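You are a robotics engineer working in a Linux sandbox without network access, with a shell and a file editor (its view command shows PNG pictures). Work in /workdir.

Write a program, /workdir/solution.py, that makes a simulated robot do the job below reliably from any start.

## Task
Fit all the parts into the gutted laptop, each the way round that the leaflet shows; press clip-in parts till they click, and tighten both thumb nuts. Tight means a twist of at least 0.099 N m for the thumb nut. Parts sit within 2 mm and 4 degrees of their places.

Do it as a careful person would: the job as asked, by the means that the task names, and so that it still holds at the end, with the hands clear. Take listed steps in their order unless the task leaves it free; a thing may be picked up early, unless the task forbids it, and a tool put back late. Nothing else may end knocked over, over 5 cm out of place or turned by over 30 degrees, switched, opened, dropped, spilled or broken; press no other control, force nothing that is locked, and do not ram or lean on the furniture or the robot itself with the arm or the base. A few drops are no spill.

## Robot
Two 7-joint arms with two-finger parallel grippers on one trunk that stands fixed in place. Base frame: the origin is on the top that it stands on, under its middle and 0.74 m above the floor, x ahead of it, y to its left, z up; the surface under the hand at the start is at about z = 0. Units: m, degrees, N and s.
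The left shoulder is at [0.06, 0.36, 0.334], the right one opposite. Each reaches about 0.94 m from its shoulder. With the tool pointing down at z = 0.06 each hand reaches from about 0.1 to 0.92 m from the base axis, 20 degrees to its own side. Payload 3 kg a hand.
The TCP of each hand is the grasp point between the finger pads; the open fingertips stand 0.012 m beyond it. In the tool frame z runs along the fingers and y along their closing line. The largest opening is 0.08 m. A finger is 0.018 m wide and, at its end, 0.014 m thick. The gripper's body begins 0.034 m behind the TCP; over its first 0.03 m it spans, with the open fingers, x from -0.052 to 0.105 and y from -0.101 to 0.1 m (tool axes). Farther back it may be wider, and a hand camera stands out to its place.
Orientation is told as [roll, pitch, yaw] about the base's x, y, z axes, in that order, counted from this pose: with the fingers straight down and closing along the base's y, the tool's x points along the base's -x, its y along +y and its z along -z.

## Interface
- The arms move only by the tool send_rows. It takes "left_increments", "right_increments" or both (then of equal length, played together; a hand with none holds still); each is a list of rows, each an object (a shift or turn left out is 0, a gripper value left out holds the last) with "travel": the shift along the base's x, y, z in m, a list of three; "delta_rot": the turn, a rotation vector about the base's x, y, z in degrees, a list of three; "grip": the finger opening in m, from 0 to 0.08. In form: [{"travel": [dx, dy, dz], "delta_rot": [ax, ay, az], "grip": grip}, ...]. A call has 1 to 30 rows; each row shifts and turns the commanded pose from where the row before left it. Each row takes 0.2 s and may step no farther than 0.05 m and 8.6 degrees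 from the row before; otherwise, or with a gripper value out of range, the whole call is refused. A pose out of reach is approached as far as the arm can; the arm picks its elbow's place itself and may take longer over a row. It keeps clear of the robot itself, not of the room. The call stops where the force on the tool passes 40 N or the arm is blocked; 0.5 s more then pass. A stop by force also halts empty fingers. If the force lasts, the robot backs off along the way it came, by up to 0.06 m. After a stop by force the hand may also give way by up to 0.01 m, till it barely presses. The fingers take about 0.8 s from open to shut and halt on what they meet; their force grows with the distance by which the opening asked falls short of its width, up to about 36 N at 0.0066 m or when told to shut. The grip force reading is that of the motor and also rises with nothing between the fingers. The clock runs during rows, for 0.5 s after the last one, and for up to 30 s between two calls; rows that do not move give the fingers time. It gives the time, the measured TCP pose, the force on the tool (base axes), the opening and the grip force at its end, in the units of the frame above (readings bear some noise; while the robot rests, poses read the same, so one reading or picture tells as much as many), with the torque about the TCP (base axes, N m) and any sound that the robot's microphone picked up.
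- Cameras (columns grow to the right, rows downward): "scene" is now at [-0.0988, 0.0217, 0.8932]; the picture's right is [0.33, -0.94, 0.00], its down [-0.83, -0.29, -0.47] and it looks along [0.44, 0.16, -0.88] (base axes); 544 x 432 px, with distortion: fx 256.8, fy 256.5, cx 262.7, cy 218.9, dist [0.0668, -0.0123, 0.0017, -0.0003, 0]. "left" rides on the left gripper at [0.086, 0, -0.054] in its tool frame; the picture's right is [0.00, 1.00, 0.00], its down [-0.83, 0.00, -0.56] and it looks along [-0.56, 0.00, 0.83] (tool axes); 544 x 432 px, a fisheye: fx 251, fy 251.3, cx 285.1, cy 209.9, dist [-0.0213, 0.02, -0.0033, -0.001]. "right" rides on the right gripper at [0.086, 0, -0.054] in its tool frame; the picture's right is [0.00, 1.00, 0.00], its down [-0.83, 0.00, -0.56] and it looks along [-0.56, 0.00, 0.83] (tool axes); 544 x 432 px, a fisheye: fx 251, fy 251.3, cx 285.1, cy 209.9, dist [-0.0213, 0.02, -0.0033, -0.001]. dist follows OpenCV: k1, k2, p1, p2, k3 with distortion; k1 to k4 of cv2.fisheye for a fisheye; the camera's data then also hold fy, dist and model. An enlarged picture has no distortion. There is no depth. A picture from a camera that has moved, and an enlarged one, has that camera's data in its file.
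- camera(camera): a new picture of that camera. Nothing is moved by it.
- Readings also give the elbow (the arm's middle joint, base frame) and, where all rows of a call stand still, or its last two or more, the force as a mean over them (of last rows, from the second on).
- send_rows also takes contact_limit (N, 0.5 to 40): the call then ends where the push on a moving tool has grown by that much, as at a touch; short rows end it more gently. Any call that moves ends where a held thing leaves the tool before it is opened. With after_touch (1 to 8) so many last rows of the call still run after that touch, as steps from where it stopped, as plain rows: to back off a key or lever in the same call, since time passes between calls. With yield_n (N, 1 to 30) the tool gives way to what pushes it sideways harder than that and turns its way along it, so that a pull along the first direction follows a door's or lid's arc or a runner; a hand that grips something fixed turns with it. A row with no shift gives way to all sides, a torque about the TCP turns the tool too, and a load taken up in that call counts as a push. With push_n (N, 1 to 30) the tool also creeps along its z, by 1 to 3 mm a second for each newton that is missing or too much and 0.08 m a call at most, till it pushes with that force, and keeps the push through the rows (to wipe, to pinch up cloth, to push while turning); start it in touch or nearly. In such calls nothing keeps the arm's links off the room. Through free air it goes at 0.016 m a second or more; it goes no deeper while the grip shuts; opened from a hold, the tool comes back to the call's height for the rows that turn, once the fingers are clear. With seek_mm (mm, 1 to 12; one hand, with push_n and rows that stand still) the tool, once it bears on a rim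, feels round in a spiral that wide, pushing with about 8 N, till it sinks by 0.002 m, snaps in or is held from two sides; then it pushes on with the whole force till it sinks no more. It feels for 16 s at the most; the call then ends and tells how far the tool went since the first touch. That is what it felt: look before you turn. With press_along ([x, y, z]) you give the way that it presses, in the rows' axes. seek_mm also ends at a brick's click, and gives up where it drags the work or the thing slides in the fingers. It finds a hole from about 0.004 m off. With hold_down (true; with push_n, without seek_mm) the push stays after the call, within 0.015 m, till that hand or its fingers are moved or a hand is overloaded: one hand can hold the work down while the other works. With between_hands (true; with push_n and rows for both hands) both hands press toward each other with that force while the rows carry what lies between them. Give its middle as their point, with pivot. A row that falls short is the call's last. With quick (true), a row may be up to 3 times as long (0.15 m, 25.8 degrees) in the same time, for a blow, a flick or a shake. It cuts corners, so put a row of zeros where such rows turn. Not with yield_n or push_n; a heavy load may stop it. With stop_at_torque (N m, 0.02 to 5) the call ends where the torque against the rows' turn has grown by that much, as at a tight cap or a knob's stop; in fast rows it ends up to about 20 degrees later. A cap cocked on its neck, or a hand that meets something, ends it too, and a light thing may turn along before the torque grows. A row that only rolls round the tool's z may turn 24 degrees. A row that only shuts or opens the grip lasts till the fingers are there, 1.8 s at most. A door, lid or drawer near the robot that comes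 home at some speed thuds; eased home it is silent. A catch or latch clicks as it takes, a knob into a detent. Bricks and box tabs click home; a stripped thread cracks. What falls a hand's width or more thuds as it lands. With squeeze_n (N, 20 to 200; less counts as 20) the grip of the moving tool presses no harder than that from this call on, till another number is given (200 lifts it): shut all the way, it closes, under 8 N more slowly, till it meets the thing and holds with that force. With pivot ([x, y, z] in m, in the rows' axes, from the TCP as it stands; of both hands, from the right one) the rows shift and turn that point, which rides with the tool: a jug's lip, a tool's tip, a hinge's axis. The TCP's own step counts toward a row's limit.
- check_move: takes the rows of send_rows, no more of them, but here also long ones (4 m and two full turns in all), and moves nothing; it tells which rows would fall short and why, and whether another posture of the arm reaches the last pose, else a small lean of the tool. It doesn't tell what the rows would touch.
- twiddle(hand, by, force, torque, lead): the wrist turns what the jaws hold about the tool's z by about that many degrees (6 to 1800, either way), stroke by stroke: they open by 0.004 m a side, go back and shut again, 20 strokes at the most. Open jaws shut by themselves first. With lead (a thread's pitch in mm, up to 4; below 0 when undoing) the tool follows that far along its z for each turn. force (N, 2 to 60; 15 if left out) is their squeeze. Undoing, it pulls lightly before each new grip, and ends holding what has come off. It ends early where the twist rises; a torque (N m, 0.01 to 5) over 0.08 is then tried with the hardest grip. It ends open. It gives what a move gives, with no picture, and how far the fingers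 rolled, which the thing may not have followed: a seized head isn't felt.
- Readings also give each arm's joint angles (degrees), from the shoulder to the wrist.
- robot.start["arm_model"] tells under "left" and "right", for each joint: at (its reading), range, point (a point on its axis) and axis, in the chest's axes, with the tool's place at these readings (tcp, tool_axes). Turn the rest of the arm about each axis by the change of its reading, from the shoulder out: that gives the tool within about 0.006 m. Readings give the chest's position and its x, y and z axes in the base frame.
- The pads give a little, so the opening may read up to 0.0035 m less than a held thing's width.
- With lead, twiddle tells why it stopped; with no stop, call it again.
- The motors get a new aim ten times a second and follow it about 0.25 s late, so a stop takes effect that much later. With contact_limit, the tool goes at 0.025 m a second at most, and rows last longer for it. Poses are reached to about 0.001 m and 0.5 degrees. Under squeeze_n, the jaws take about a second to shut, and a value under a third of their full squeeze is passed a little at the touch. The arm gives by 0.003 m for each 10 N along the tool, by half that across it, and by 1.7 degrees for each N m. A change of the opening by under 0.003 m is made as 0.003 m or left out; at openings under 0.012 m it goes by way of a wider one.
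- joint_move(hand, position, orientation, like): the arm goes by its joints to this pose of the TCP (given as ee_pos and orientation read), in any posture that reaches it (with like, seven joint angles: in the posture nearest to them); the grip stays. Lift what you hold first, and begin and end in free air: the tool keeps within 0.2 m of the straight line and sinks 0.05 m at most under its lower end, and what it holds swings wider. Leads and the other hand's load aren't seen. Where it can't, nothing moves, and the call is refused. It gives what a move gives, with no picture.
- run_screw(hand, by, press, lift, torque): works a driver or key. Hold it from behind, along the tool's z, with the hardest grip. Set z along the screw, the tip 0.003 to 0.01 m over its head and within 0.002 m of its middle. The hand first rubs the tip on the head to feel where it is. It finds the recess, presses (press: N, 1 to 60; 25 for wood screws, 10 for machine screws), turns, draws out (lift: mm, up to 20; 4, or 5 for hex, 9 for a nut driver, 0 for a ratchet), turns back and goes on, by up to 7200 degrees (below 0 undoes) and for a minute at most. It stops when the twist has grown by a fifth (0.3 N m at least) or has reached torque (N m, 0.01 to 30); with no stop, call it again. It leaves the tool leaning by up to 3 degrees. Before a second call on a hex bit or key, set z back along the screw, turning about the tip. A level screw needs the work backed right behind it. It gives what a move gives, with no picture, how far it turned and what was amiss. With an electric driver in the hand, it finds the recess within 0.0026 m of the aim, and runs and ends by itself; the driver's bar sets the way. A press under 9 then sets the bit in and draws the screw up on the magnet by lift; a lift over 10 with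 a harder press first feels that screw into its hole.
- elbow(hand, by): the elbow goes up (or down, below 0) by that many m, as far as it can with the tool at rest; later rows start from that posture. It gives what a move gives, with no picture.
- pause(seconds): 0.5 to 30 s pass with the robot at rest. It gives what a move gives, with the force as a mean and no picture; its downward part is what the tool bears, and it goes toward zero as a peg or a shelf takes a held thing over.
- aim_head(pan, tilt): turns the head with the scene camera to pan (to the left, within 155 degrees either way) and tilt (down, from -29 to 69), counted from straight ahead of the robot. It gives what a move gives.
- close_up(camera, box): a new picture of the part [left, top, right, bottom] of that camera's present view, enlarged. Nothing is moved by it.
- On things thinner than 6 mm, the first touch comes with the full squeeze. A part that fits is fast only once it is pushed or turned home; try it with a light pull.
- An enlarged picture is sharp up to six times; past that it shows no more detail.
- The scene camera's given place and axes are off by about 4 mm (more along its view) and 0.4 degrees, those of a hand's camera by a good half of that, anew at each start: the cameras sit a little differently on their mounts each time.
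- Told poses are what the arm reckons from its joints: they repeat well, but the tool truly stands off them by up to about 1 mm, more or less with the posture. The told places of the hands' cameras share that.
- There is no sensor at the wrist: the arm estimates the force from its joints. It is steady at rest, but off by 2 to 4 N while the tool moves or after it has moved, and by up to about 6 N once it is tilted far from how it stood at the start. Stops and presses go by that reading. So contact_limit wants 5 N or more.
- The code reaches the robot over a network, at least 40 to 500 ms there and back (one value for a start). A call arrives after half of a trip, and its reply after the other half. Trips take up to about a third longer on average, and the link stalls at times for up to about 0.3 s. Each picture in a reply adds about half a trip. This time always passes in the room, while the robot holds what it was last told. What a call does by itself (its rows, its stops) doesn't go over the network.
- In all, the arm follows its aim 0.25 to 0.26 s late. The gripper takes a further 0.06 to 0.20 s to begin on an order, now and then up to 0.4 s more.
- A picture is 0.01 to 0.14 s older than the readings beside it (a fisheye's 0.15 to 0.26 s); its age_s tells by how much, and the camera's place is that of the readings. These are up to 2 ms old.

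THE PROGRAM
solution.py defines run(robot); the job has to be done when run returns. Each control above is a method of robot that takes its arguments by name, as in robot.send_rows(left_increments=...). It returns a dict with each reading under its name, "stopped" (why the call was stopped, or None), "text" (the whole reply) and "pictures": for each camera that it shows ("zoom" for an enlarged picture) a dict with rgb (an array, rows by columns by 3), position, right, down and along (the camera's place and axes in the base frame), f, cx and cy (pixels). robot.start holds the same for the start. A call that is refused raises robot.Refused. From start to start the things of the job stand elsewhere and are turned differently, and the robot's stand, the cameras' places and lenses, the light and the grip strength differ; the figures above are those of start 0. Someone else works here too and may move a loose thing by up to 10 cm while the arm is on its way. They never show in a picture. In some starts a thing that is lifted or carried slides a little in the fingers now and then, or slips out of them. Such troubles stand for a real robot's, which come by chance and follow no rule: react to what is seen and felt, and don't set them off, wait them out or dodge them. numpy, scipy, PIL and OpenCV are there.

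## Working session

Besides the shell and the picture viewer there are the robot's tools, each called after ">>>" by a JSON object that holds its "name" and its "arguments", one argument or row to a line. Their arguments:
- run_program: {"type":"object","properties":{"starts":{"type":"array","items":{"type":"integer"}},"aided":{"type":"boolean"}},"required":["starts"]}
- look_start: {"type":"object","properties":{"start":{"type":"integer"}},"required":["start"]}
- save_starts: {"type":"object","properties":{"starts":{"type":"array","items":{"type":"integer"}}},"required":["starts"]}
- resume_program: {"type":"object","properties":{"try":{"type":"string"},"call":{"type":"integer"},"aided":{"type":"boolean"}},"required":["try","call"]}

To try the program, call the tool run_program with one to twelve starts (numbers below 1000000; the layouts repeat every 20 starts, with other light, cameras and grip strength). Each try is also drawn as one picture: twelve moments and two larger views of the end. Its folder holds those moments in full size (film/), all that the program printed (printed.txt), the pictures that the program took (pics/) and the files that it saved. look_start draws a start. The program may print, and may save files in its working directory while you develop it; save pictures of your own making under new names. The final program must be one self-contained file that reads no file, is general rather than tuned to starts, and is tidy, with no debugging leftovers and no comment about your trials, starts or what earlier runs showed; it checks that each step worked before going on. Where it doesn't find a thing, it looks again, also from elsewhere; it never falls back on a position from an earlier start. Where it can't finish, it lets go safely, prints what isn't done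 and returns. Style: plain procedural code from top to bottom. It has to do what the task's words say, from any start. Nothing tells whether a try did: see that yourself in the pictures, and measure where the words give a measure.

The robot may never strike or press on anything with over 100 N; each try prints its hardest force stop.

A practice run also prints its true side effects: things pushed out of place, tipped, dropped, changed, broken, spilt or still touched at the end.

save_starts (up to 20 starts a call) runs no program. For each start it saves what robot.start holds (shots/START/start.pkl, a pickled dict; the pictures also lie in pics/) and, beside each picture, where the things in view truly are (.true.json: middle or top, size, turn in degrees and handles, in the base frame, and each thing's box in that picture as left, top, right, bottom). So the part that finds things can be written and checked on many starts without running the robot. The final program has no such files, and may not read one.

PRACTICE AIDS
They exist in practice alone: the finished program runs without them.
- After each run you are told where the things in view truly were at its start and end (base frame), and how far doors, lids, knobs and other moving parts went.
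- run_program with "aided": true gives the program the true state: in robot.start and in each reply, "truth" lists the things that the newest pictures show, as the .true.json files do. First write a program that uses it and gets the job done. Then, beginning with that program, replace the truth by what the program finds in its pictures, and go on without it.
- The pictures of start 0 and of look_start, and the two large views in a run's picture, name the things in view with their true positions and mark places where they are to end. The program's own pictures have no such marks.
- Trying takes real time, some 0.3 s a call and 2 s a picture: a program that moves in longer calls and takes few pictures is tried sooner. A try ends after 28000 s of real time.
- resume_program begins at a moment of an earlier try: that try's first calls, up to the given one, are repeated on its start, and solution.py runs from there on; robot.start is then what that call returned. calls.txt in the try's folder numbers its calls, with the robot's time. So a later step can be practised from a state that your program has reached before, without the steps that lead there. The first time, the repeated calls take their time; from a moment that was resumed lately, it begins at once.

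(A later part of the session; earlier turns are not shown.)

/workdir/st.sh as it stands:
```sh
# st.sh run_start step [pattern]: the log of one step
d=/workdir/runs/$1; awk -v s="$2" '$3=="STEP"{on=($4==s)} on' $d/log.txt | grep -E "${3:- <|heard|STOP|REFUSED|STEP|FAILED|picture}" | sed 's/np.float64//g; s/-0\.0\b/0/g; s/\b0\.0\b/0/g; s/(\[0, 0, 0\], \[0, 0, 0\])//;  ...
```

>>> {"name": "run_program", "arguments": {
  "starts": [136,137,138,139,140,141,142,143,144,145,146,147]
}}

```text
start 136: the program ran to its end; ended at 2602 s after 1706 calls; force stops 0; side effects: none; picture: runs/078_start136/film.png
truly, at the start (base frame, m): gutted laptop middle [0.281, 0.275, 0.009], turned -90.0 degrees; heat sink middle [0.375, 0.536, 0.009], turned -98.0 degrees; cooling fan middle [0.392, 0.67, 0.005], turned -107.0 degrees; port board middle [0.574, 0.107, 0.005], turned 119.0 degrees; laptop speaker middle [0.357, -0.143, 0.005], turned 106.0 degrees; laptop speaker middle [0.331, -0.246, 0.005], turned 89.0 degrees; processor middle [0.23, -0.036, 0.015], turned -91.0 degrees; ram module middle [0.225, 0.038, 0.016], turned -91.0 degrees; ram module middle [0.287, 0.036, 0.016], turned -91.0 degrees; solid state stick middle [0.287, -0.062, 0.016], turned -91.0 degrees; wifi card middle [0.228, -0.096, 0.016], turned -91.0 degrees; coin cell middle [0.281, -0.133, 0.016], turned -91.0 degrees; thumb nut middle [0.389, 0.012, 0.005], turned -90.0 degrees; charging jack middle [0.373, -0.084, 0.006], turned 120.0 degrees; hinge cover middle [0.162, -0.021, 0.005], turned 67.0 degrees; hinge cover middle [0.469, 0.042, 0.005], turned -140.0 degrees
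truly, at the end (base frame, m): gutted laptop middle [0.32, 0.277, 0.009], turned -92.0 degrees; main board middle [0.353, 0.244, 0.022], turned -92.0 degrees; heat sink middle [0.38, 0.361, 0.019], turned -92.0 degrees; cooling fan middle [0.377, 0.399, 0.015], turned -92.0 degrees; port board middle [0.318, 0.415, 0.017], turned -91.0 degrees; laptop speaker middle [0.245, 0.131, 0.015], turned 88.0 degrees; laptop speaker middle [0.255, 0.427, 0.015], turned 88.0 degrees; ram module middle [0.328, 0.207, 0.02], turned -92.0 degrees; ram module middle [0.378, 0.205, 0.02], turned -92.0 degrees; solid state stick middle [0.315, 0.301, 0.02], turned -92.0 degrees; wifi card middle [0.378, 0.154, 0.02], turned -92.0 degrees; thumb nut middle [0.401, 0.311, 0.028], turned -146.0 degrees; charging jack middle [0.386, 0.117, 0.016], turned -91.0 degrees; hinge cover middle [0.426, 0.331, 0.015], turned 88.0 degrees; hinge cover middle [0.423, 0.217, 0.015], turned -92.0 degrees; slim hard disk middle [0.247, 0.195, 0.014], turned -92.0 degrees
9 left arm was stopped: stopped (left hand): held thing left t; 10 thumb nut is not where it was.; 17 left hand has no clear way to its aim.

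start 137: the program ran to its end; ended at 3188 s after 1665 calls; force stops 0; side effects: none; picture: runs/078_start137/film.png
truly, at the start (base frame, m): gutted laptop middle [0.325, 0.421, 0.009], turned -90.0 degrees; main board middle [0.207, 0.735, 0.018], turned -158.0 degrees; heat sink middle [0.437, 0.689, 0.009], turned -106.0 degrees; cooling fan middle [0.402, 0.876, 0.005], turned 6.0 degrees; port board middle [0.052, 0.166, 0.005], turned -114.0 degrees; laptop speaker middle [0.486, 0.099, 0.005], turned -89.0 degrees; laptop speaker middle [0.138, 0.267, 0.005], turned 4.0 degrees; processor middle [0.249, 0.088, 0.015], turned -90.0 degrees; ram module middle [0.243, 0.162, 0.016], turned -90.0 degrees; ram module middle [0.305, 0.162, 0.016], turned -90.0 degrees; solid state stick middle [0.307, 0.064, 0.016], turned -90.0 degrees; wifi card middle [0.249, 0.028, 0.016], turned -90.0 degrees; coin cell middle [0.303, -0.008, 0.016], turned -90.0 degrees; thumb nut middle [0.506, 0.047, 0.005], turned -42.0 degrees; thumb nut middle [0.539, 0.194, 0.005], turned -80.0 degrees; charging jack middle [0.467, 0.199, 0.006], turned -108.0 degrees
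truly, at the end (base frame, m): gutted laptop middle [0.364, 0.424, 0.009], turned -91.0 degrees; main board middle [0.397, 0.391, 0.022], turned -91.0 degrees; heat sink middle [0.421, 0.509, 0.019], turned -91.0 degrees; cooling fan middle [0.419, 0.546, 0.015], turned -91.0 degrees; port board middle [0.359, 0.561, 0.017], turned -89.0 degrees; laptop speaker middle [0.292, 0.276, 0.015], turned -91.0 degrees; laptop speaker middle [0.295, 0.572, 0.015], turned 89.0 degrees; processor middle [0.414, 0.459, 0.019], turned -91.0 degrees; ram module middle [0.373, 0.354, 0.02], turned -90.0 degrees; ram module middle [0.423, 0.353, 0.02], turned -91.0 degrees; solid state stick middle [0.357, 0.448, 0.02], turned -91.0 degrees; wifi card middle [0.424, 0.302, 0.02], turned -90.0 degrees; coin cell middle [0.374, 0.303, 0.02], turned -91.0 degrees; thumb nut middle [0.384, 0.46, 0.028], turned -59.0 degrees; thumb nut middle [0.444, 0.459, 0.028], turned -95.0 degrees; charging jack middle [0.434, 0.265, 0.016], turned -91.0 degrees

start 138: the program ran to its end; ended at 4151 s after 2571 calls; force stops 0; side effects: none; picture: runs/078_start138/film.png
truly, at the start (base frame, m): gutted laptop middle [0.285, 0.26, 0.009], turned -90.0 degrees; main board middle [0.263, 0.683, 0.019], turned 176.0 degrees; heat sink middle [0.357, 0.537, 0.009], turned -95.0 degrees; cooling fan middle [0.355, 0.683, 0.005], turned -144.0 degrees; port board middle [0.328, 0.034, 0.005], turned -119.0 degrees; laptop speaker middle [0.566, 0.005, 0.005], turned 147.0 degrees; laptop speaker middle [0.114, -0.101, 0.005], turned 88.0 degrees; processor middle [0.201, -0.054, 0.015], turned -89.0 degrees; ram module middle [0.194, 0.02, 0.016], turned -89.0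 degrees; ram module middle [0.256, 0.021, 0.016], turned -89.0 degrees; solid state stick middle [0.259, -0.077, 0.016], turned -89.0 degrees; wifi card middle [0.201, -0.114, 0.016], turned -89.0 degrees; coin cell middle [0.256, -0.149, 0.016], turned -89.0 degrees; thumb nut middle [0.336, -0.214, 0.005], turned 76.0 degrees; thumb nut middle [0.381, -0.139, 0.005], turned -61.0 degrees; charging jack middle [0.457, -0.193, 0.006], turned 25.0 degrees
truly, at the end (base frame, m): gutted laptop middle [0.286, 0.262, 0.009], turned -90.0 degrees; main board middle [0.319, 0.23, 0.022], turned -90.0 degrees; heat sink middle [0.342, 0.349, 0.019], turned -90.0 degrees; cooling fan middle [0.339, 0.385, 0.015], turned -90.0 degrees; port board middle [0.279, 0.4, 0.017], turned -90.0 degrees; laptop speaker middle [0.215, 0.411, 0.015], turned 90.0 degrees; laptop speaker middle [0.215, 0.114, 0.015], turned 90.0 degrees; processor middle [0.335, 0.298, 0.019], turned -90.0 degrees; ram module middle [0.295, 0.192, 0.02], turned -90.0 degrees; ram module middle [0.345, 0.192, 0.02], turned -90.0 degrees; solid state stick middle [0.279, 0.286, 0.02], turned -90.0 degrees; wifi card middle [0.201, -0.114, 0.016], turned -89.0 degrees; coin cell middle [0.297, 0.141, 0.02], turned -85.0 degrees; thumb nut middle [0.305, 0.298, 0.028], turned 149.0 degrees; thumb nut middle [0.365, 0.298, 0.028], turned 13.0 degrees; charging jack middle [0.358, 0.105, 0.016], turned -90.0 degrees
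FAILED 3 wifi card
0 main board does not go into its place.; 3 wifi card is not where it was. x2; 3 Looking all over table for wifi card. x16; 3 Part of table is not seen: left hand has no clear way to its x16; 3 wifi card is nowhere to be seen. x8; 10 thumb nut is not where it was.; 11 thumb nut does not go home.; 15 right arm was stopped: stopped (right hand): held thing left; 15 hard disk has slipped out.; 16 right hand was stopped: stopped in row 4 (right hand): held ; 18 speaker is not where it was.; 18 right hand was stopped: stopped in row 4 (right hand): held

start 139: the program ran to its end; ended at 2781 s after 1573 calls; force stops 0; side effects: none; picture: runs/078_start139/film.png
truly, at the start (base frame, m): gutted laptop middle [0.317, 0.313, 0.009], turned -87.0 degrees; main board middle [0.369, 0.779, 0.016], turned -81.0 degrees; heat sink middle [0.41, 0.585, 0.009], turned -90.0 degrees; cooling fan middle [0.379, 0.709, 0.005], turned -85.0 degrees; port board middle [0.523, -0.006, 0.005], turned 98.0 degrees; laptop speaker middle [0.448, -0.124, 0.005], turned 98.0 degrees; laptop speaker middle [0.652, 0.039, 0.005], turned 109.0 degrees; processor middle [0.249, -0.012, 0.015], turned -90.0 degrees; ram module middle [0.243, 0.062, 0.016], turned -90.0 degrees; ram module middle [0.305, 0.062, 0.016], turned -90.0 degrees; solid state stick middle [0.307, -0.036, 0.016], turned -90.0 degrees; wifi card middle [0.249, -0.072, 0.016], turned -90.0 degrees; coin cell middle [0.303, -0.108, 0.016], turned -90.0 degrees; thumb nut middle [0.593, 0.147, 0.005], turned 99.0 degrees; thumb nut middle [0.48, 0.418, 0.005], turned 172.0 degrees; charging jack middle [0.46, -0.045, 0.006], turned -100.0 degrees
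truly, at the end (base frame, m): gutted laptop middle [0.354, 0.312, 0.009], turned -89.0 degrees; main board middle [0.389, 0.281, 0.022], turned -88.0 degrees; heat sink middle [0.409, 0.4, 0.019], turned -88.0 degrees; cooling fan middle [0.405, 0.436, 0.015], turned -89.0 degrees; port board middle [0.345, 0.449, 0.017], turned -88.0 degrees; laptop speaker middle [0.28, 0.458, 0.015], turned -89.0 degrees; laptop speaker middle [0.288, 0.162, 0.015], turned -88.0 degrees; ram module middle [0.366, 0.243, 0.02], turned -88.0 degrees; ram module middle [0.416, 0.244, 0.02], turned -88.0 degrees; solid state stick middle [0.347, 0.336, 0.02], turned -88.0 degrees; wifi card middle [0.419, 0.193, 0.02], turned -89.0 degrees; coin cell middle [0.369, 0.192, 0.02], turned -88.0 degrees; thumb nut middle [0.373, 0.349, 0.028], turned 177.0 degrees; thumb nut middle [0.433, 0.35, 0.028], turned 159.0 degrees; charging jack middle [0.43, 0.156, 0.016], turned -89.0 degrees; hinge cover middle [0.458, 0.372, 0.015], turned -89.0 degrees

start 140: the program ran to its end; ended at 2439 s after 1568 calls; force stops 0; side effects: none; picture: runs/078_start140/film.png
truly, at the start (base frame, m): gutted laptop middle [0.338, 0.308, 0.009], turned -85.0 degrees; main board middle [0.189, 0.72, 0.018], turned 116.0 degrees; heat sink middle [0.376, 0.605, 0.009], turned -77.0 degrees; cooling fan middle [0.371, 0.789, 0.005], turned -166.0 degrees; port board middle [0.431, -0.2, 0.005], turned 54.0 degrees; laptop speaker middle [0.427, -0.115, 0.005], turned -104.0 degrees; laptop speaker middle [0.459, -0.012, 0.005], turned -17.0 degrees; processor middle [0.27, -0.03, 0.015], turned -93.0 degrees; ram module middle [0.267, 0.044, 0.016], turned -93.0 degrees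; ram module middle [0.329, 0.041, 0.016], turned -93.0 degrees; solid state stick middle [0.327, -0.057, 0.016], turned -93.0 degrees; wifi card middle [0.267, -0.09, 0.016], turned -93.0 degrees; coin cell middle [0.319, -0.129, 0.016], turned -93.0 degrees; thumb nut middle [0.185, -0.056, 0.005], turned -23.0 degrees; charging jack middle [0.451, 0.104, 0.006], turned 8.0 degrees; hinge cover middle [0.127, 0.151, 0.005], turned -150.0 degrees
truly, at the end (base frame, m): gutted laptop middle [0.337, 0.309, 0.009], turned -85.0 degrees; main board middle [0.374, 0.28, 0.022], turned -85.0 degrees; heat sink middle [0.388, 0.4, 0.019], turned -85.0 degrees; cooling fan middle [0.381, 0.436, 0.015], turned -85.0 degrees; port board middle [0.321, 0.445, 0.017], turned -85.0 degrees; laptop speaker middle [0.256, 0.451, 0.015], turned 95.0 degrees; laptop speaker middle [0.279, 0.156, 0.015], turned -85.0 degrees; processor middle [0.384, 0.349, 0.019], turned -85.0 degrees; ram module middle [0.353, 0.24, 0.02], turned -85.0 degrees; ram module middle [0.403, 0.245, 0.02], turned -85.0 degrees; solid state stick middle [0.329, 0.333, 0.02], turned -85.0 degrees; wifi card middle [0.409, 0.194, 0.02], turned -85.0 degrees; coin cell middle [0.359, 0.19, 0.02], turned -89.0 degrees; thumb nut middle [0.354, 0.347, 0.028], turned -32.0 degrees; charging jack middle [0.422, 0.157, 0.016], turned -85.0 degrees; hinge cover middle [0.446, 0.261, 0.015], turned 95.0 degrees

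start 141: the program ran to its end; ended at 2506 s after 1631 calls; force stops 0; side effects: none; picture: runs/078_start141/film.png
truly, at the start (base frame, m): gutted laptop middle [0.295, 0.154, 0.009], turned -93.0 degrees; main board middle [0.177, 0.535, 0.018], turned -169.0 degrees; heat sink middle [0.379, 0.459, 0.009], turned -79.0 degrees; cooling fan middle [0.318, 0.701, 0.005], turned -114.0 degrees; port board middle [0.524, -0.016, 0.005], turned 170.0 degrees; laptop speaker middle [0.555, -0.175, 0.005], turned -68.0 degrees; laptop speaker middle [0.359, -0.115, 0.005], turned 141.0 degrees; processor middle [0.145, -0.186, 0.015], turned -66.0 degrees; ram module middle [0.11, -0.121, 0.016], turned -66.0 degrees; ram module middle [0.167, -0.096, 0.016], turned -66.0 degrees; solid state stick middle [0.208, -0.185, 0.016], turned -66.0 degrees; wifi card middle [0.169, -0.241, 0.016], turned -66.0 degrees; coin cell middle [0.233, -0.252, 0.016], turned -66.0 degrees; thumb nut middle [0.384, -0.172, 0.005], turned 27.0 degrees; thumb nut middle [0.446, -0.063, 0.005], turned -48.0 degrees; charging jack middle [0.066, 0.031, 0.006], turned -139.0 degrees
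truly, at the end (base frame, m): gutted laptop middle [0.296, 0.155, 0.009], turned -93.0 degrees; main board middle [0.328, 0.121, 0.022], turned -93.0 degrees; heat sink middle [0.358, 0.237, 0.019], turned -93.0 degrees; cooling fan middle [0.357, 0.274, 0.015], turned -93.0 degrees; port board middle [0.298, 0.292, 0.017], turned -93.0 degrees; laptop speaker middle [0.217, 0.011, 0.015], turned -93.0 degrees; laptop speaker middle [0.235, 0.306, 0.015], turned -94.0 degrees; ram module middle [0.352, 0.082, 0.02], turned -93.0 degrees; ram module middle [0.302, 0.084, 0.02], turned -93.0 degrees; solid state stick middle [0.291, 0.179, 0.02], turned -93.0 degrees; wifi card middle [0.351, 0.031, 0.02], turned -93.0 degrees; coin cell middle [0.301, 0.033, 0.02], turned -69.0 degrees; thumb nut middle [0.378, 0.186, 0.028], turned 86.0 degrees; thumb nut middle [0.318, 0.19, 0.028], turned -68.0 degrees; charging jack middle [0.358, -0.007, 0.016], turned -94.0 degrees; hinge cover middle [0.404, 0.205, 0.015], turned 87.0 degrees
7 cooling fan is not where it was.; 15 left arm was stopped: stopped (left hand): held thing left t

start 142: the program ran to its end; ended at 3177 s after 1854 calls; force stops 1, the hardest at 40 N; side effects: none; picture: runs/078_start142/film.png
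truly, at the start (base frame, m): gutted laptop middle [0.315, 0.211, 0.009], turned -88.0 degrees; main board middle [0.353, 0.708, 0.017], turned 1.0 degrees; heat sink middle [0.417, 0.508, 0.009], turned -125.0 degrees; port board middle [0.65, -0.04, 0.005], turned 178.0 degrees; laptop speaker middle [0.658, -0.126, 0.005], turned 117.0 degrees; laptop speaker middle [0.503, 0.012, 0.005], turned 105.0 degrees; processor middle [0.247, -0.118, 0.015], turned -91.0 degrees; ram module middle [0.243, -0.044, 0.016], turned -91.0 degrees; ram module middle [0.305, -0.046, 0.016], turned -91.0 degrees; solid state stick middle [0.305, -0.144, 0.016], turned -91.0 degrees; wifi card middle [0.246, -0.178, 0.016], turned -91.0 degrees; coin cell middle [0.299, -0.216, 0.016], turned -91.0 degrees; thumb nut middle [0.513, 0.163, 0.005], turned -116.0 degrees; charging jack middle [0.18, -0.006, 0.006], turned 133.0 degrees; hinge cover middle [0.407, -0.112, 0.005], turned 74.0 degrees; hinge cover middle [0.392, -0.023, 0.005], turned 111.0 degrees
truly, at the end (base frame, m): gutted laptop middle [0.353, 0.215, 0.009], turned -90.0 degrees; main board middle [0.386, 0.184, 0.022], turned -90.0 degrees; heat sink middle [0.409, 0.302, 0.019], turned -90.0 degrees; cooling fan middle [0.406, 0.338, 0.015], turned -90.0 degrees; port board middle [0.346, 0.352, 0.017], turned -88.0 degrees; laptop speaker middle [0.283, 0.067, 0.015], turned -89.0 degrees; laptop speaker middle [0.281, 0.362, 0.015], turned 90.0 degrees; ram module middle [0.363, 0.145, 0.02], turned -90.0 degrees; ram module middle [0.413, 0.146, 0.02], turned -90.0 degrees; solid state stick middle [0.346, 0.239, 0.02], turned -90.0 degrees; wifi card middle [0.415, 0.095, 0.02], turned -90.0 degrees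; coin cell middle [0.365, 0.094, 0.02], turned -99.0 degrees; thumb nut middle [0.432, 0.252, 0.028], turned -131.0 degrees; charging jack middle [0.426, 0.057, 0.016], turned -90.0 degrees; hinge cover middle [0.458, 0.159, 0.015], turned 90.0 degrees; hinge cover middle [0.457, 0.273, 0.015], turned 90.0 degrees
6 coin cell has slid too far in fingers. x2; 6 coin cell does not lie right in its place.; 6 fingers met something on their way to coin cell.

start 143: the program ran to its end; ended at 2745 s after 1767 calls; force stops 0; side effects: none; picture: runs/078_start143/film.png
truly, at the start (base frame, m): gutted laptop middle [0.313, 0.307, 0.009], turned -84.0 degrees; main board middle [0.37, 0.798, 0.015], turned -62.0 degrees; heat sink middle [0.399, 0.591, 0.009], turned -76.0 degrees; cooling fan middle [0.395, 0.715, 0.005], turned -86.0 degrees; port board middle [0.19, -0.179, 0.005], turned -180.0 degrees; laptop speaker middle [0.672, 0.173, 0.005], turned 44.0 degrees; laptop speaker middle [0.474, -0.061, 0.005], turned -111.0 degrees; processor middle [0.252, -0.027, 0.015], turned -89.0 degrees; ram module middle [0.244, 0.047, 0.016], turned -89.0 degrees; ram module middle [0.306, 0.048, 0.016], turned -89.0 degrees; solid state stick middle [0.31, -0.05, 0.016], turned -89.0 degrees; wifi card middle [0.253, -0.087, 0.016], turned -89.0 degrees; thumb nut middle [0.564, 0.029, 0.005], turned 115.0 degrees; thumb nut middle [0.391, -0.169, 0.005], turned 146.0 degrees; charging jack middle [0.525, 0.044, 0.006], turned -143.0 degrees; hinge cover middle [0.085, -0.048, 0.005], turned -115.0 degrees
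truly, at the end (base frame, m): gutted laptop middle [0.351, 0.309, 0.009], turned -86.0 degrees; main board middle [0.388, 0.28, 0.022], turned -86.0 degrees; heat sink middle [0.404, 0.399, 0.019], turned -86.0 degrees; cooling fan middle [0.397, 0.436, 0.015], turned -86.0 degrees; port board middle [0.336, 0.446, 0.017], turned -85.0 degrees; laptop speaker middle [0.291, 0.157, 0.015], turned 94.0 degrees; laptop speaker middle [0.272, 0.452, 0.015], turned 94.0 degrees; processor middle [0.399, 0.349, 0.019], turned -86.0 degrees; ram module middle [0.366, 0.24, 0.02], turned -86.0 degrees; ram module middle [0.416, 0.244, 0.02], turned -86.0 degrees; solid state stick middle [0.344, 0.333, 0.02], turned -86.0 degrees; wifi card middle [0.421, 0.193, 0.02], turned -86.0 degrees; thumb nut middle [0.369, 0.347, 0.028], turned 103.0 degrees; thumb nut middle [0.429, 0.351, 0.028], turned 135.0 degrees; charging jack middle [0.433, 0.156, 0.016], turned -87.0 degrees; hinge cover middle [0.46, 0.259, 0.015], turned 94.0 degrees
6 coin cell does not lie right in its place.; 6 fingers met something on their way to coin cell. x2; 7 left hand was stopped: stopped in row 4 (left hand): held th; 18 fingers did not close on speaker.

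start 144: the program ran to its end; ended at 2504 s after 1624 calls; force stops 0; side effects: none; picture: runs/078_start144/film.png
truly, at the start (base frame, m): gutted laptop middle [0.311, 0.165, 0.009], turned -94.0 degrees; main board middle [0.307, 0.627, 0.014], turned -21.0 degrees; heat sink middle [0.41, 0.435, 0.009], turned -90.0 degrees; cooling fan middle [0.57, 0.655, 0.005], turned 179.0 degrees; port board middle [0.564, 0.02, 0.005], turned 19.0 degrees; laptop speaker middle [0.573, -0.117, 0.005], turned -97.0 degrees; laptop speaker middle [0.385, -0.124, 0.005], turned -72.0 degrees; processor middle [0.234, -0.149, 0.015], turned -94.0 degrees; ram module middle [0.232, -0.074, 0.016], turned -94.0 degrees; ram module middle [0.294, -0.078, 0.016], turned -94.0 degrees; solid state stick middle [0.29, -0.176, 0.016], turned -94.0 degrees; wifi card middle [0.23, -0.208, 0.016], turned -94.0 degrees; coin cell middle [0.281, -0.248, 0.016], turned -94.0 degrees; thumb nut middle [0.348, -0.046, 0.005], turned -68.0 degrees; thumb nut middle [0.155, -0.177, 0.005], turned 170.0 degrees; charging jack middle [0.651, -0.182, 0.006], turned 57.0 degrees
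truly, at the end (base frame, m): gutted laptop middle [0.308, 0.166, 0.009], turned -94.0 degrees; main board middle [0.339, 0.132, 0.022], turned -94.0 degrees; heat sink middle [0.371, 0.249, 0.019], turned -93.0 degrees; cooling fan middle [0.369, 0.285, 0.015], turned -94.0 degrees; port board middle [0.31, 0.303, 0.017], turned -94.0 degrees; laptop speaker middle [0.229, 0.022, 0.015], turned -94.0 degrees; laptop speaker middle [0.247, 0.318, 0.015], turned -94.0 degrees; ram module middle [0.363, 0.093, 0.02], turned -94.0 degrees; ram module middle [0.313, 0.096, 0.02], turned -93.0 degrees; solid state stick middle [0.303, 0.191, 0.02], turned -94.0 degrees; wifi card middle [0.362, 0.042, 0.02], turned -94.0 degrees; thumb nut middle [0.389, 0.197, 0.028], turned -86.0 degrees; charging jack middle [0.369, 0.004, 0.016], turned -94.0 degrees; hinge cover middle [0.409, 0.102, 0.015], turned -94.0 degrees; hinge cover middle [0.416, 0.216, 0.015], turned 86.0 degrees; slim hard disk middle [0.232, 0.086, 0.014], turned -94.0 degrees
13 hinge cover is not where it was.

start 145: the program ran to its end; ended at 3010 s after 1665 calls; force stops 0; side effects: none; picture: runs/078_start145/film.png
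truly, at the start (base frame, m): gutted laptop middle [0.359, 0.303, 0.009], turned -89.0 degrees; main board middle [0.269, 0.786, 0.009], turned -8.0 degrees; heat sink middle [0.412, 0.62, 0.009], turned -107.0 degrees; cooling fan middle [0.449, 0.77, 0.005], turned 24.0 degrees; port board middle [0.503, -0.081, 0.005], turned 82.0 degrees; laptop speaker middle [0.569, 0.282, 0.005], turned -109.0 degrees; laptop speaker middle [0.459, -0.183, 0.005], turned 147.0 degrees; processor middle [0.251, -0.015, 0.015], turned -94.0 degrees; ram module middle [0.25, 0.06, 0.016], turned -94.0 degrees; ram module middle [0.312, 0.056, 0.016], turned -94.0 degrees; solid state stick middle [0.308, -0.042, 0.016], turned -94.0 degrees; wifi card middle [0.248, -0.075, 0.016], turned -94.0 degrees; coin cell middle [0.299, -0.114, 0.016], turned -94.0 degrees; charging jack middle [0.273, -0.175, 0.006], turned 55.0 degrees; hinge cover middle [0.089, 0.133, 0.005], turned -48.0 degrees; hinge cover middle [0.41, 0.049, 0.005], turned -158.0 degrees
truly, at the end (base frame, m): gutted laptop middle [0.358, 0.304, 0.009], turned -89.0 degrees; main board middle [0.392, 0.273, 0.022], turned -89.0 degrees; heat sink middle [0.415, 0.392, 0.019], turned -89.0 degrees; cooling fan middle [0.411, 0.428, 0.015], turned -89.0 degrees; port board middle [0.351, 0.442, 0.017], turned -89.0 degrees; laptop speaker middle [0.29, 0.155, 0.015], turned 91.0 degrees; laptop speaker middle [0.286, 0.451, 0.015], turned 91.0 degrees; ram module middle [0.369, 0.235, 0.02], turned -89.0 degrees; ram module middle [0.419, 0.235, 0.02], turned -89.0 degrees; solid state stick middle [0.352, 0.329, 0.02], turned -89.0 degrees; wifi card middle [0.421, 0.184, 0.02], turned -89.0 degrees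; hinge cover middle [0.464, 0.248, 0.015], turned -89.0 degrees; hinge cover middle [0.463, 0.362, 0.015], turned -89.0 degrees; slim hard disk middle [0.289, 0.218, 0.014], turned -89.0 degrees; flat battery pack middle [0.288, 0.347, 0.015], turned -89.0 degrees
13 hinge cover is not where it was.; 14 left arm was stopped: stopped (left hand): held thing left t

start 146: the program ran to its end; ended at 2609 s after 1640 calls; force stops 0; side effects: none; picture: runs/078_start146/film.png
truly, at the start (base frame, m): gutted laptop middle [0.331, 0.196, 0.009], turned -90.0 degrees; main board middle [0.375, 0.692, 0.015], turned 93.0 degrees; heat sink middle [0.413, 0.459, 0.009], turned -99.0 degrees; cooling fan middle [0.4, 0.6, 0.005], turned -94.0 degrees; port board middle [0.532, -0.238, 0.005], turned -174.0 degrees; laptop speaker middle [0.42, -0.231, 0.005], turned -46.0 degrees; laptop speaker middle [0.646, -0.005, 0.005], turned 156.0 degrees; processor middle [0.266, -0.12, 0.015], turned -94.0 degrees; ram module middle [0.266, -0.046, 0.016], turned -94.0 degrees; ram module middle [0.327, -0.05, 0.016], turned -94.0 degrees; solid state stick middle [0.323, -0.148, 0.016], turned -94.0 degrees; wifi card middle [0.262, -0.18, 0.016], turned -94.0 degrees; coin cell middle [0.314, -0.22, 0.016], turned -94.0 degrees; thumb nut middle [0.574, 0.012, 0.005], turned -36.0 degrees; charging jack middle [0.643, -0.085, 0.006], turned -124.0 degrees; hinge cover middle [0.118, -0.064, 0.005], turned -41.0 degrees
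truly, at the end (base frame, m): gutted laptop middle [0.331, 0.196, 0.009], turned -90.0 degrees; main board middle [0.366, 0.164, 0.022], turned -90.0 degrees; heat sink middle [0.388, 0.283, 0.019], turned -90.0 degrees; cooling fan middle [0.384, 0.319, 0.015], turned -90.0 degrees; port board middle [0.325, 0.333, 0.017], turned -90.0 degrees; laptop speaker middle [0.26, 0.343, 0.015], turned 90.0 degrees; laptop speaker middle [0.262, 0.048, 0.015], turned -90.0 degrees; ram module middle [0.342, 0.126, 0.02], turned -90.0 degrees; ram module middle [0.392, 0.127, 0.02], turned -90.0 degrees; solid state stick middle [0.325, 0.22, 0.02], turned -90.0 degrees; wifi card middle [0.394, 0.076, 0.02], turned -90.0 degrees; coin cell middle [0.344, 0.075, 0.02], turned -92.0 degrees; thumb nut middle [0.351, 0.232, 0.028], turned 37.0 degrees; charging jack middle [0.404, 0.039, 0.016], turned -90.0 degrees; hinge cover middle [0.437, 0.14, 0.015], turned 90.0 degrees; hinge cover middle [0.436, 0.254, 0.015], turned -90.0 degrees

start 147: the program ran to its end; ended at 2629 s after 1649 calls; force stops 0; side effects: none; picture: runs/078_start147/film.png
truly, at the start (base frame, m): gutted laptop middle [0.331, 0.413, 0.009], turned -91.0 degrees; main board middle [0.082, 0.644, 0.009], turned -97.0 degrees; heat sink middle [0.432, 0.68, 0.009], turned -84.0 degrees; cooling fan middle [0.446, 0.82, 0.005], turned 88.0 degrees; port board middle [0.339, -0.066, 0.005], turned -7.0 degrees; laptop speaker middle [0.44, 0.046, 0.005], turned -145.0 degrees; laptop speaker middle [0.095, 0.031, 0.005], turned -57.0 degrees; processor middle [0.249, 0.088, 0.015], turned -90.0 degrees; ram module middle [0.243, 0.162, 0.016], turned -90.0 degrees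; ram module middle [0.305, 0.162, 0.016], turned -90.0 degrees; solid state stick middle [0.307, 0.064, 0.016], turned -90.0 degrees; wifi card middle [0.249, 0.028, 0.016], turned -90.0 degrees; coin cell middle [0.303, -0.008, 0.016], turned -90.0 degrees; thumb nut middle [0.128, 0.215, 0.005], turned -151.0 degrees; thumb nut middle [0.606, -0.012, 0.005], turned -149.0 degrees; charging jack middle [0.184, 0.059, 0.006], turned 53.0 degrees
truly, at the end (base frame, m): gutted laptop middle [0.367, 0.414, 0.009], turned -91.0 degrees; main board middle [0.4, 0.382, 0.022], turned -91.0 degrees; heat sink middle [0.426, 0.5, 0.019], turned -91.0 degrees; cooling fan middle [0.423, 0.536, 0.015], turned -91.0 degrees; port board middle [0.364, 0.552, 0.017], turned -91.0 degrees; laptop speaker middle [0.299, 0.563, 0.015], turned -91.0 degrees; laptop speaker middle [0.294, 0.267, 0.015], turned -91.0 degrees; processor middle [0.418, 0.45, 0.019], turned -91.0 degrees; ram module middle [0.376, 0.344, 0.02], turned -91.0 degrees; ram module middle [0.426, 0.344, 0.02], turned -91.0 degrees; solid state stick middle [0.361, 0.439, 0.02], turned -91.0 degrees; wifi card middle [0.427, 0.293, 0.02], turned -91.0 degrees; coin cell middle [0.377, 0.293, 0.02], turned -89.0 degrees; thumb nut middle [0.448, 0.449, 0.028], turned -74.0 degrees; thumb nut middle [0.388, 0.45, 0.028], turned -166.0 degrees; charging jack middle [0.436, 0.255, 0.016], turned -91.0 degrees
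```

```bash
cd /workdir; W=260 sh st.sh 078_start138 3 | head -70
```

```text
587 STEP 3 wifi card
596 picture 97 left [ 0.196 -0.113 0.015] 0.16
596 <locate ('wifi card', '(201.75 -111.19 13.82 | -0.00 -0.01 -89.00)')
596 <best_plan (0.9, 'left', -89, '(-0.00 -0.00 11.70 | 180.00 0.00 -90.00)', True, 34)
596 <best_plan None
599 picture 98 left [ 0.207 -0.111 0.016] 0.033073967020566836
599 <pick TROUBLE the wifi card is not where it was
599 <fit_part TROUBLE the wifi card is not where it was
601 picture 99 left [ 0.202 -0.111 0.016] 0.16
601 <locate ('wifi card', '(201.25 -111.03 13.81 | -0.00 -0.01 -88.97)')
601 <best_plan (0.8, 'left', -89, '(0.00 0.00 11.70 | 180.00 0.00 90.00)', True, 34)
601 <best_plan None
604 picture 100 left [ 0.206 -0.111 0.016] 0.033073967020566836
604 <pick TROUBLE the wifi card is not where it was
604 <fit_part TROUBLE the wifi card is not where it was
609 picture 101 left [0.486 0.718 0. ] 0.27
612 picture 102 left [0.096 0.718 0. ] 0.27
614 picture 103 left [0.236 0.434 0. ] 0.27
617 picture 104 left [0.486 0.15 0. ] 0.27
620 picture 105 left [0.096 0.15 0. ] 0.27
624 picture 106 right [ 0.486 -0.134 0. ] 0.27
627 picture 107 right [ 0.096 -0.134 0. ] 0.27
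630 picture 108 right [ 0.486 -0.418 0. ] 0.27
633 picture 109 right [ 0.236 -0.418 0. ] 0.27
637 picture 110 right [ 0.486 -0.702 0. ] 0.27
640 picture 111 right [ 0.096 -0.702 0. ] 0.27
644 picture 112 left [0.486 0.718 0. ] 0.27
647 picture 113 left [0.096 0.718 0. ] 0.27
649 picture 114 left [0.236 0.434 0. ] 0.27
652 picture 115 left [0.486 0.15 0. ] 0.27
655 picture 116 left [0.096 0.15 0. ] 0.27
659 picture 117 right [ 0.486 -0.134 0. ] 0.27
662 picture 118 right [ 0.096 -0.134 0. ] 0.27
665 picture 119 right [ 0.486 -0.418 0. ] 0.27
668 picture 120 right [ 0.236 -0.418 0. ] 0.27
672 picture 121 right [ 0.486 -0.702 0. ] 0.27
675 picture 122 right [ 0.096 -0.702 0. ] 0.27
677 picture 123 right [ 0.469 -0.189 0.014] 0.16
679 picture 124 right [ 0.469 -0.189 0.014] 0.16
679 <locate TROUBLE the wifi card is nowhere to be seen
679 <fit_part TROUBLE the wifi card is nowhere to be seen
684 picture 125 left [0.486 0.718 0. ] 0.27
687 picture 126 left [0.096 0.718 0. ] 0.27
689 picture 127 left [0.236 0.434 0. ] 0.27
692 picture 128 left [0.486 0.15 0. ] 0.27
695 picture 129 left [0.096 0.15 0. ] 0.27
699 picture 130 right [ 0.486 -0.134 0. ] 0.27
702 picture 131 right [ 0.096 -0.134 0. ] 0.27
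705 picture 132 right [ 0.486 -0.418 0. ] 0.27
708 picture 133 right [ 0.236 -0.418 0. ] 0.27
712 picture 134 right [ 0.486 -0.702 0. ] 0.27
715 picture 135 right [ 0.096 -0.702 0. ] 0.27
719 picture 136 left [0.486 0.718 0. ] 0.27
722 picture 137 left [0.096 0.718 0. ] 0.27
724 picture 138 left [0.236 0.434 0. ] 0.27
727 picture 139 left [0.486 0.15 0. ] 0.27
730 picture 140 left [0.096 0.15 0. ] 0.27
734 picture 141 right [ 0.486 -0.134 0. ] 0.27
737 picture 142 right [ 0.096 -0.134 0. ] 0.27
740 picture 143 right [ 0.486 -0.418 0. ] 0.27
743 picture 144 right [ 0.236 -0.418 0. ] 0.27
747 picture 145 right [ 0.486 -0.702 0. ] 0.27
750 picture 146 right [ 0.096 -0.702 0. ] 0.27
752 picture 147 right [ 0.333 -0.206 0.014] 0.16
754 picture 148 right [ 0.333 -0.206 0.014] 0.16
754 <locate TROUBLE the wifi card is nowhere to be seen
754 <fit_part TROUBLE the wifi card is nowhere to be seen
758 picture 149 left [0.486 0.718 0. ] 0.27
761 picture 150 left [0.096 0.718 0. ] 0.27
763 picture 151 left [0.236 0.434 0. ] 0.27
```

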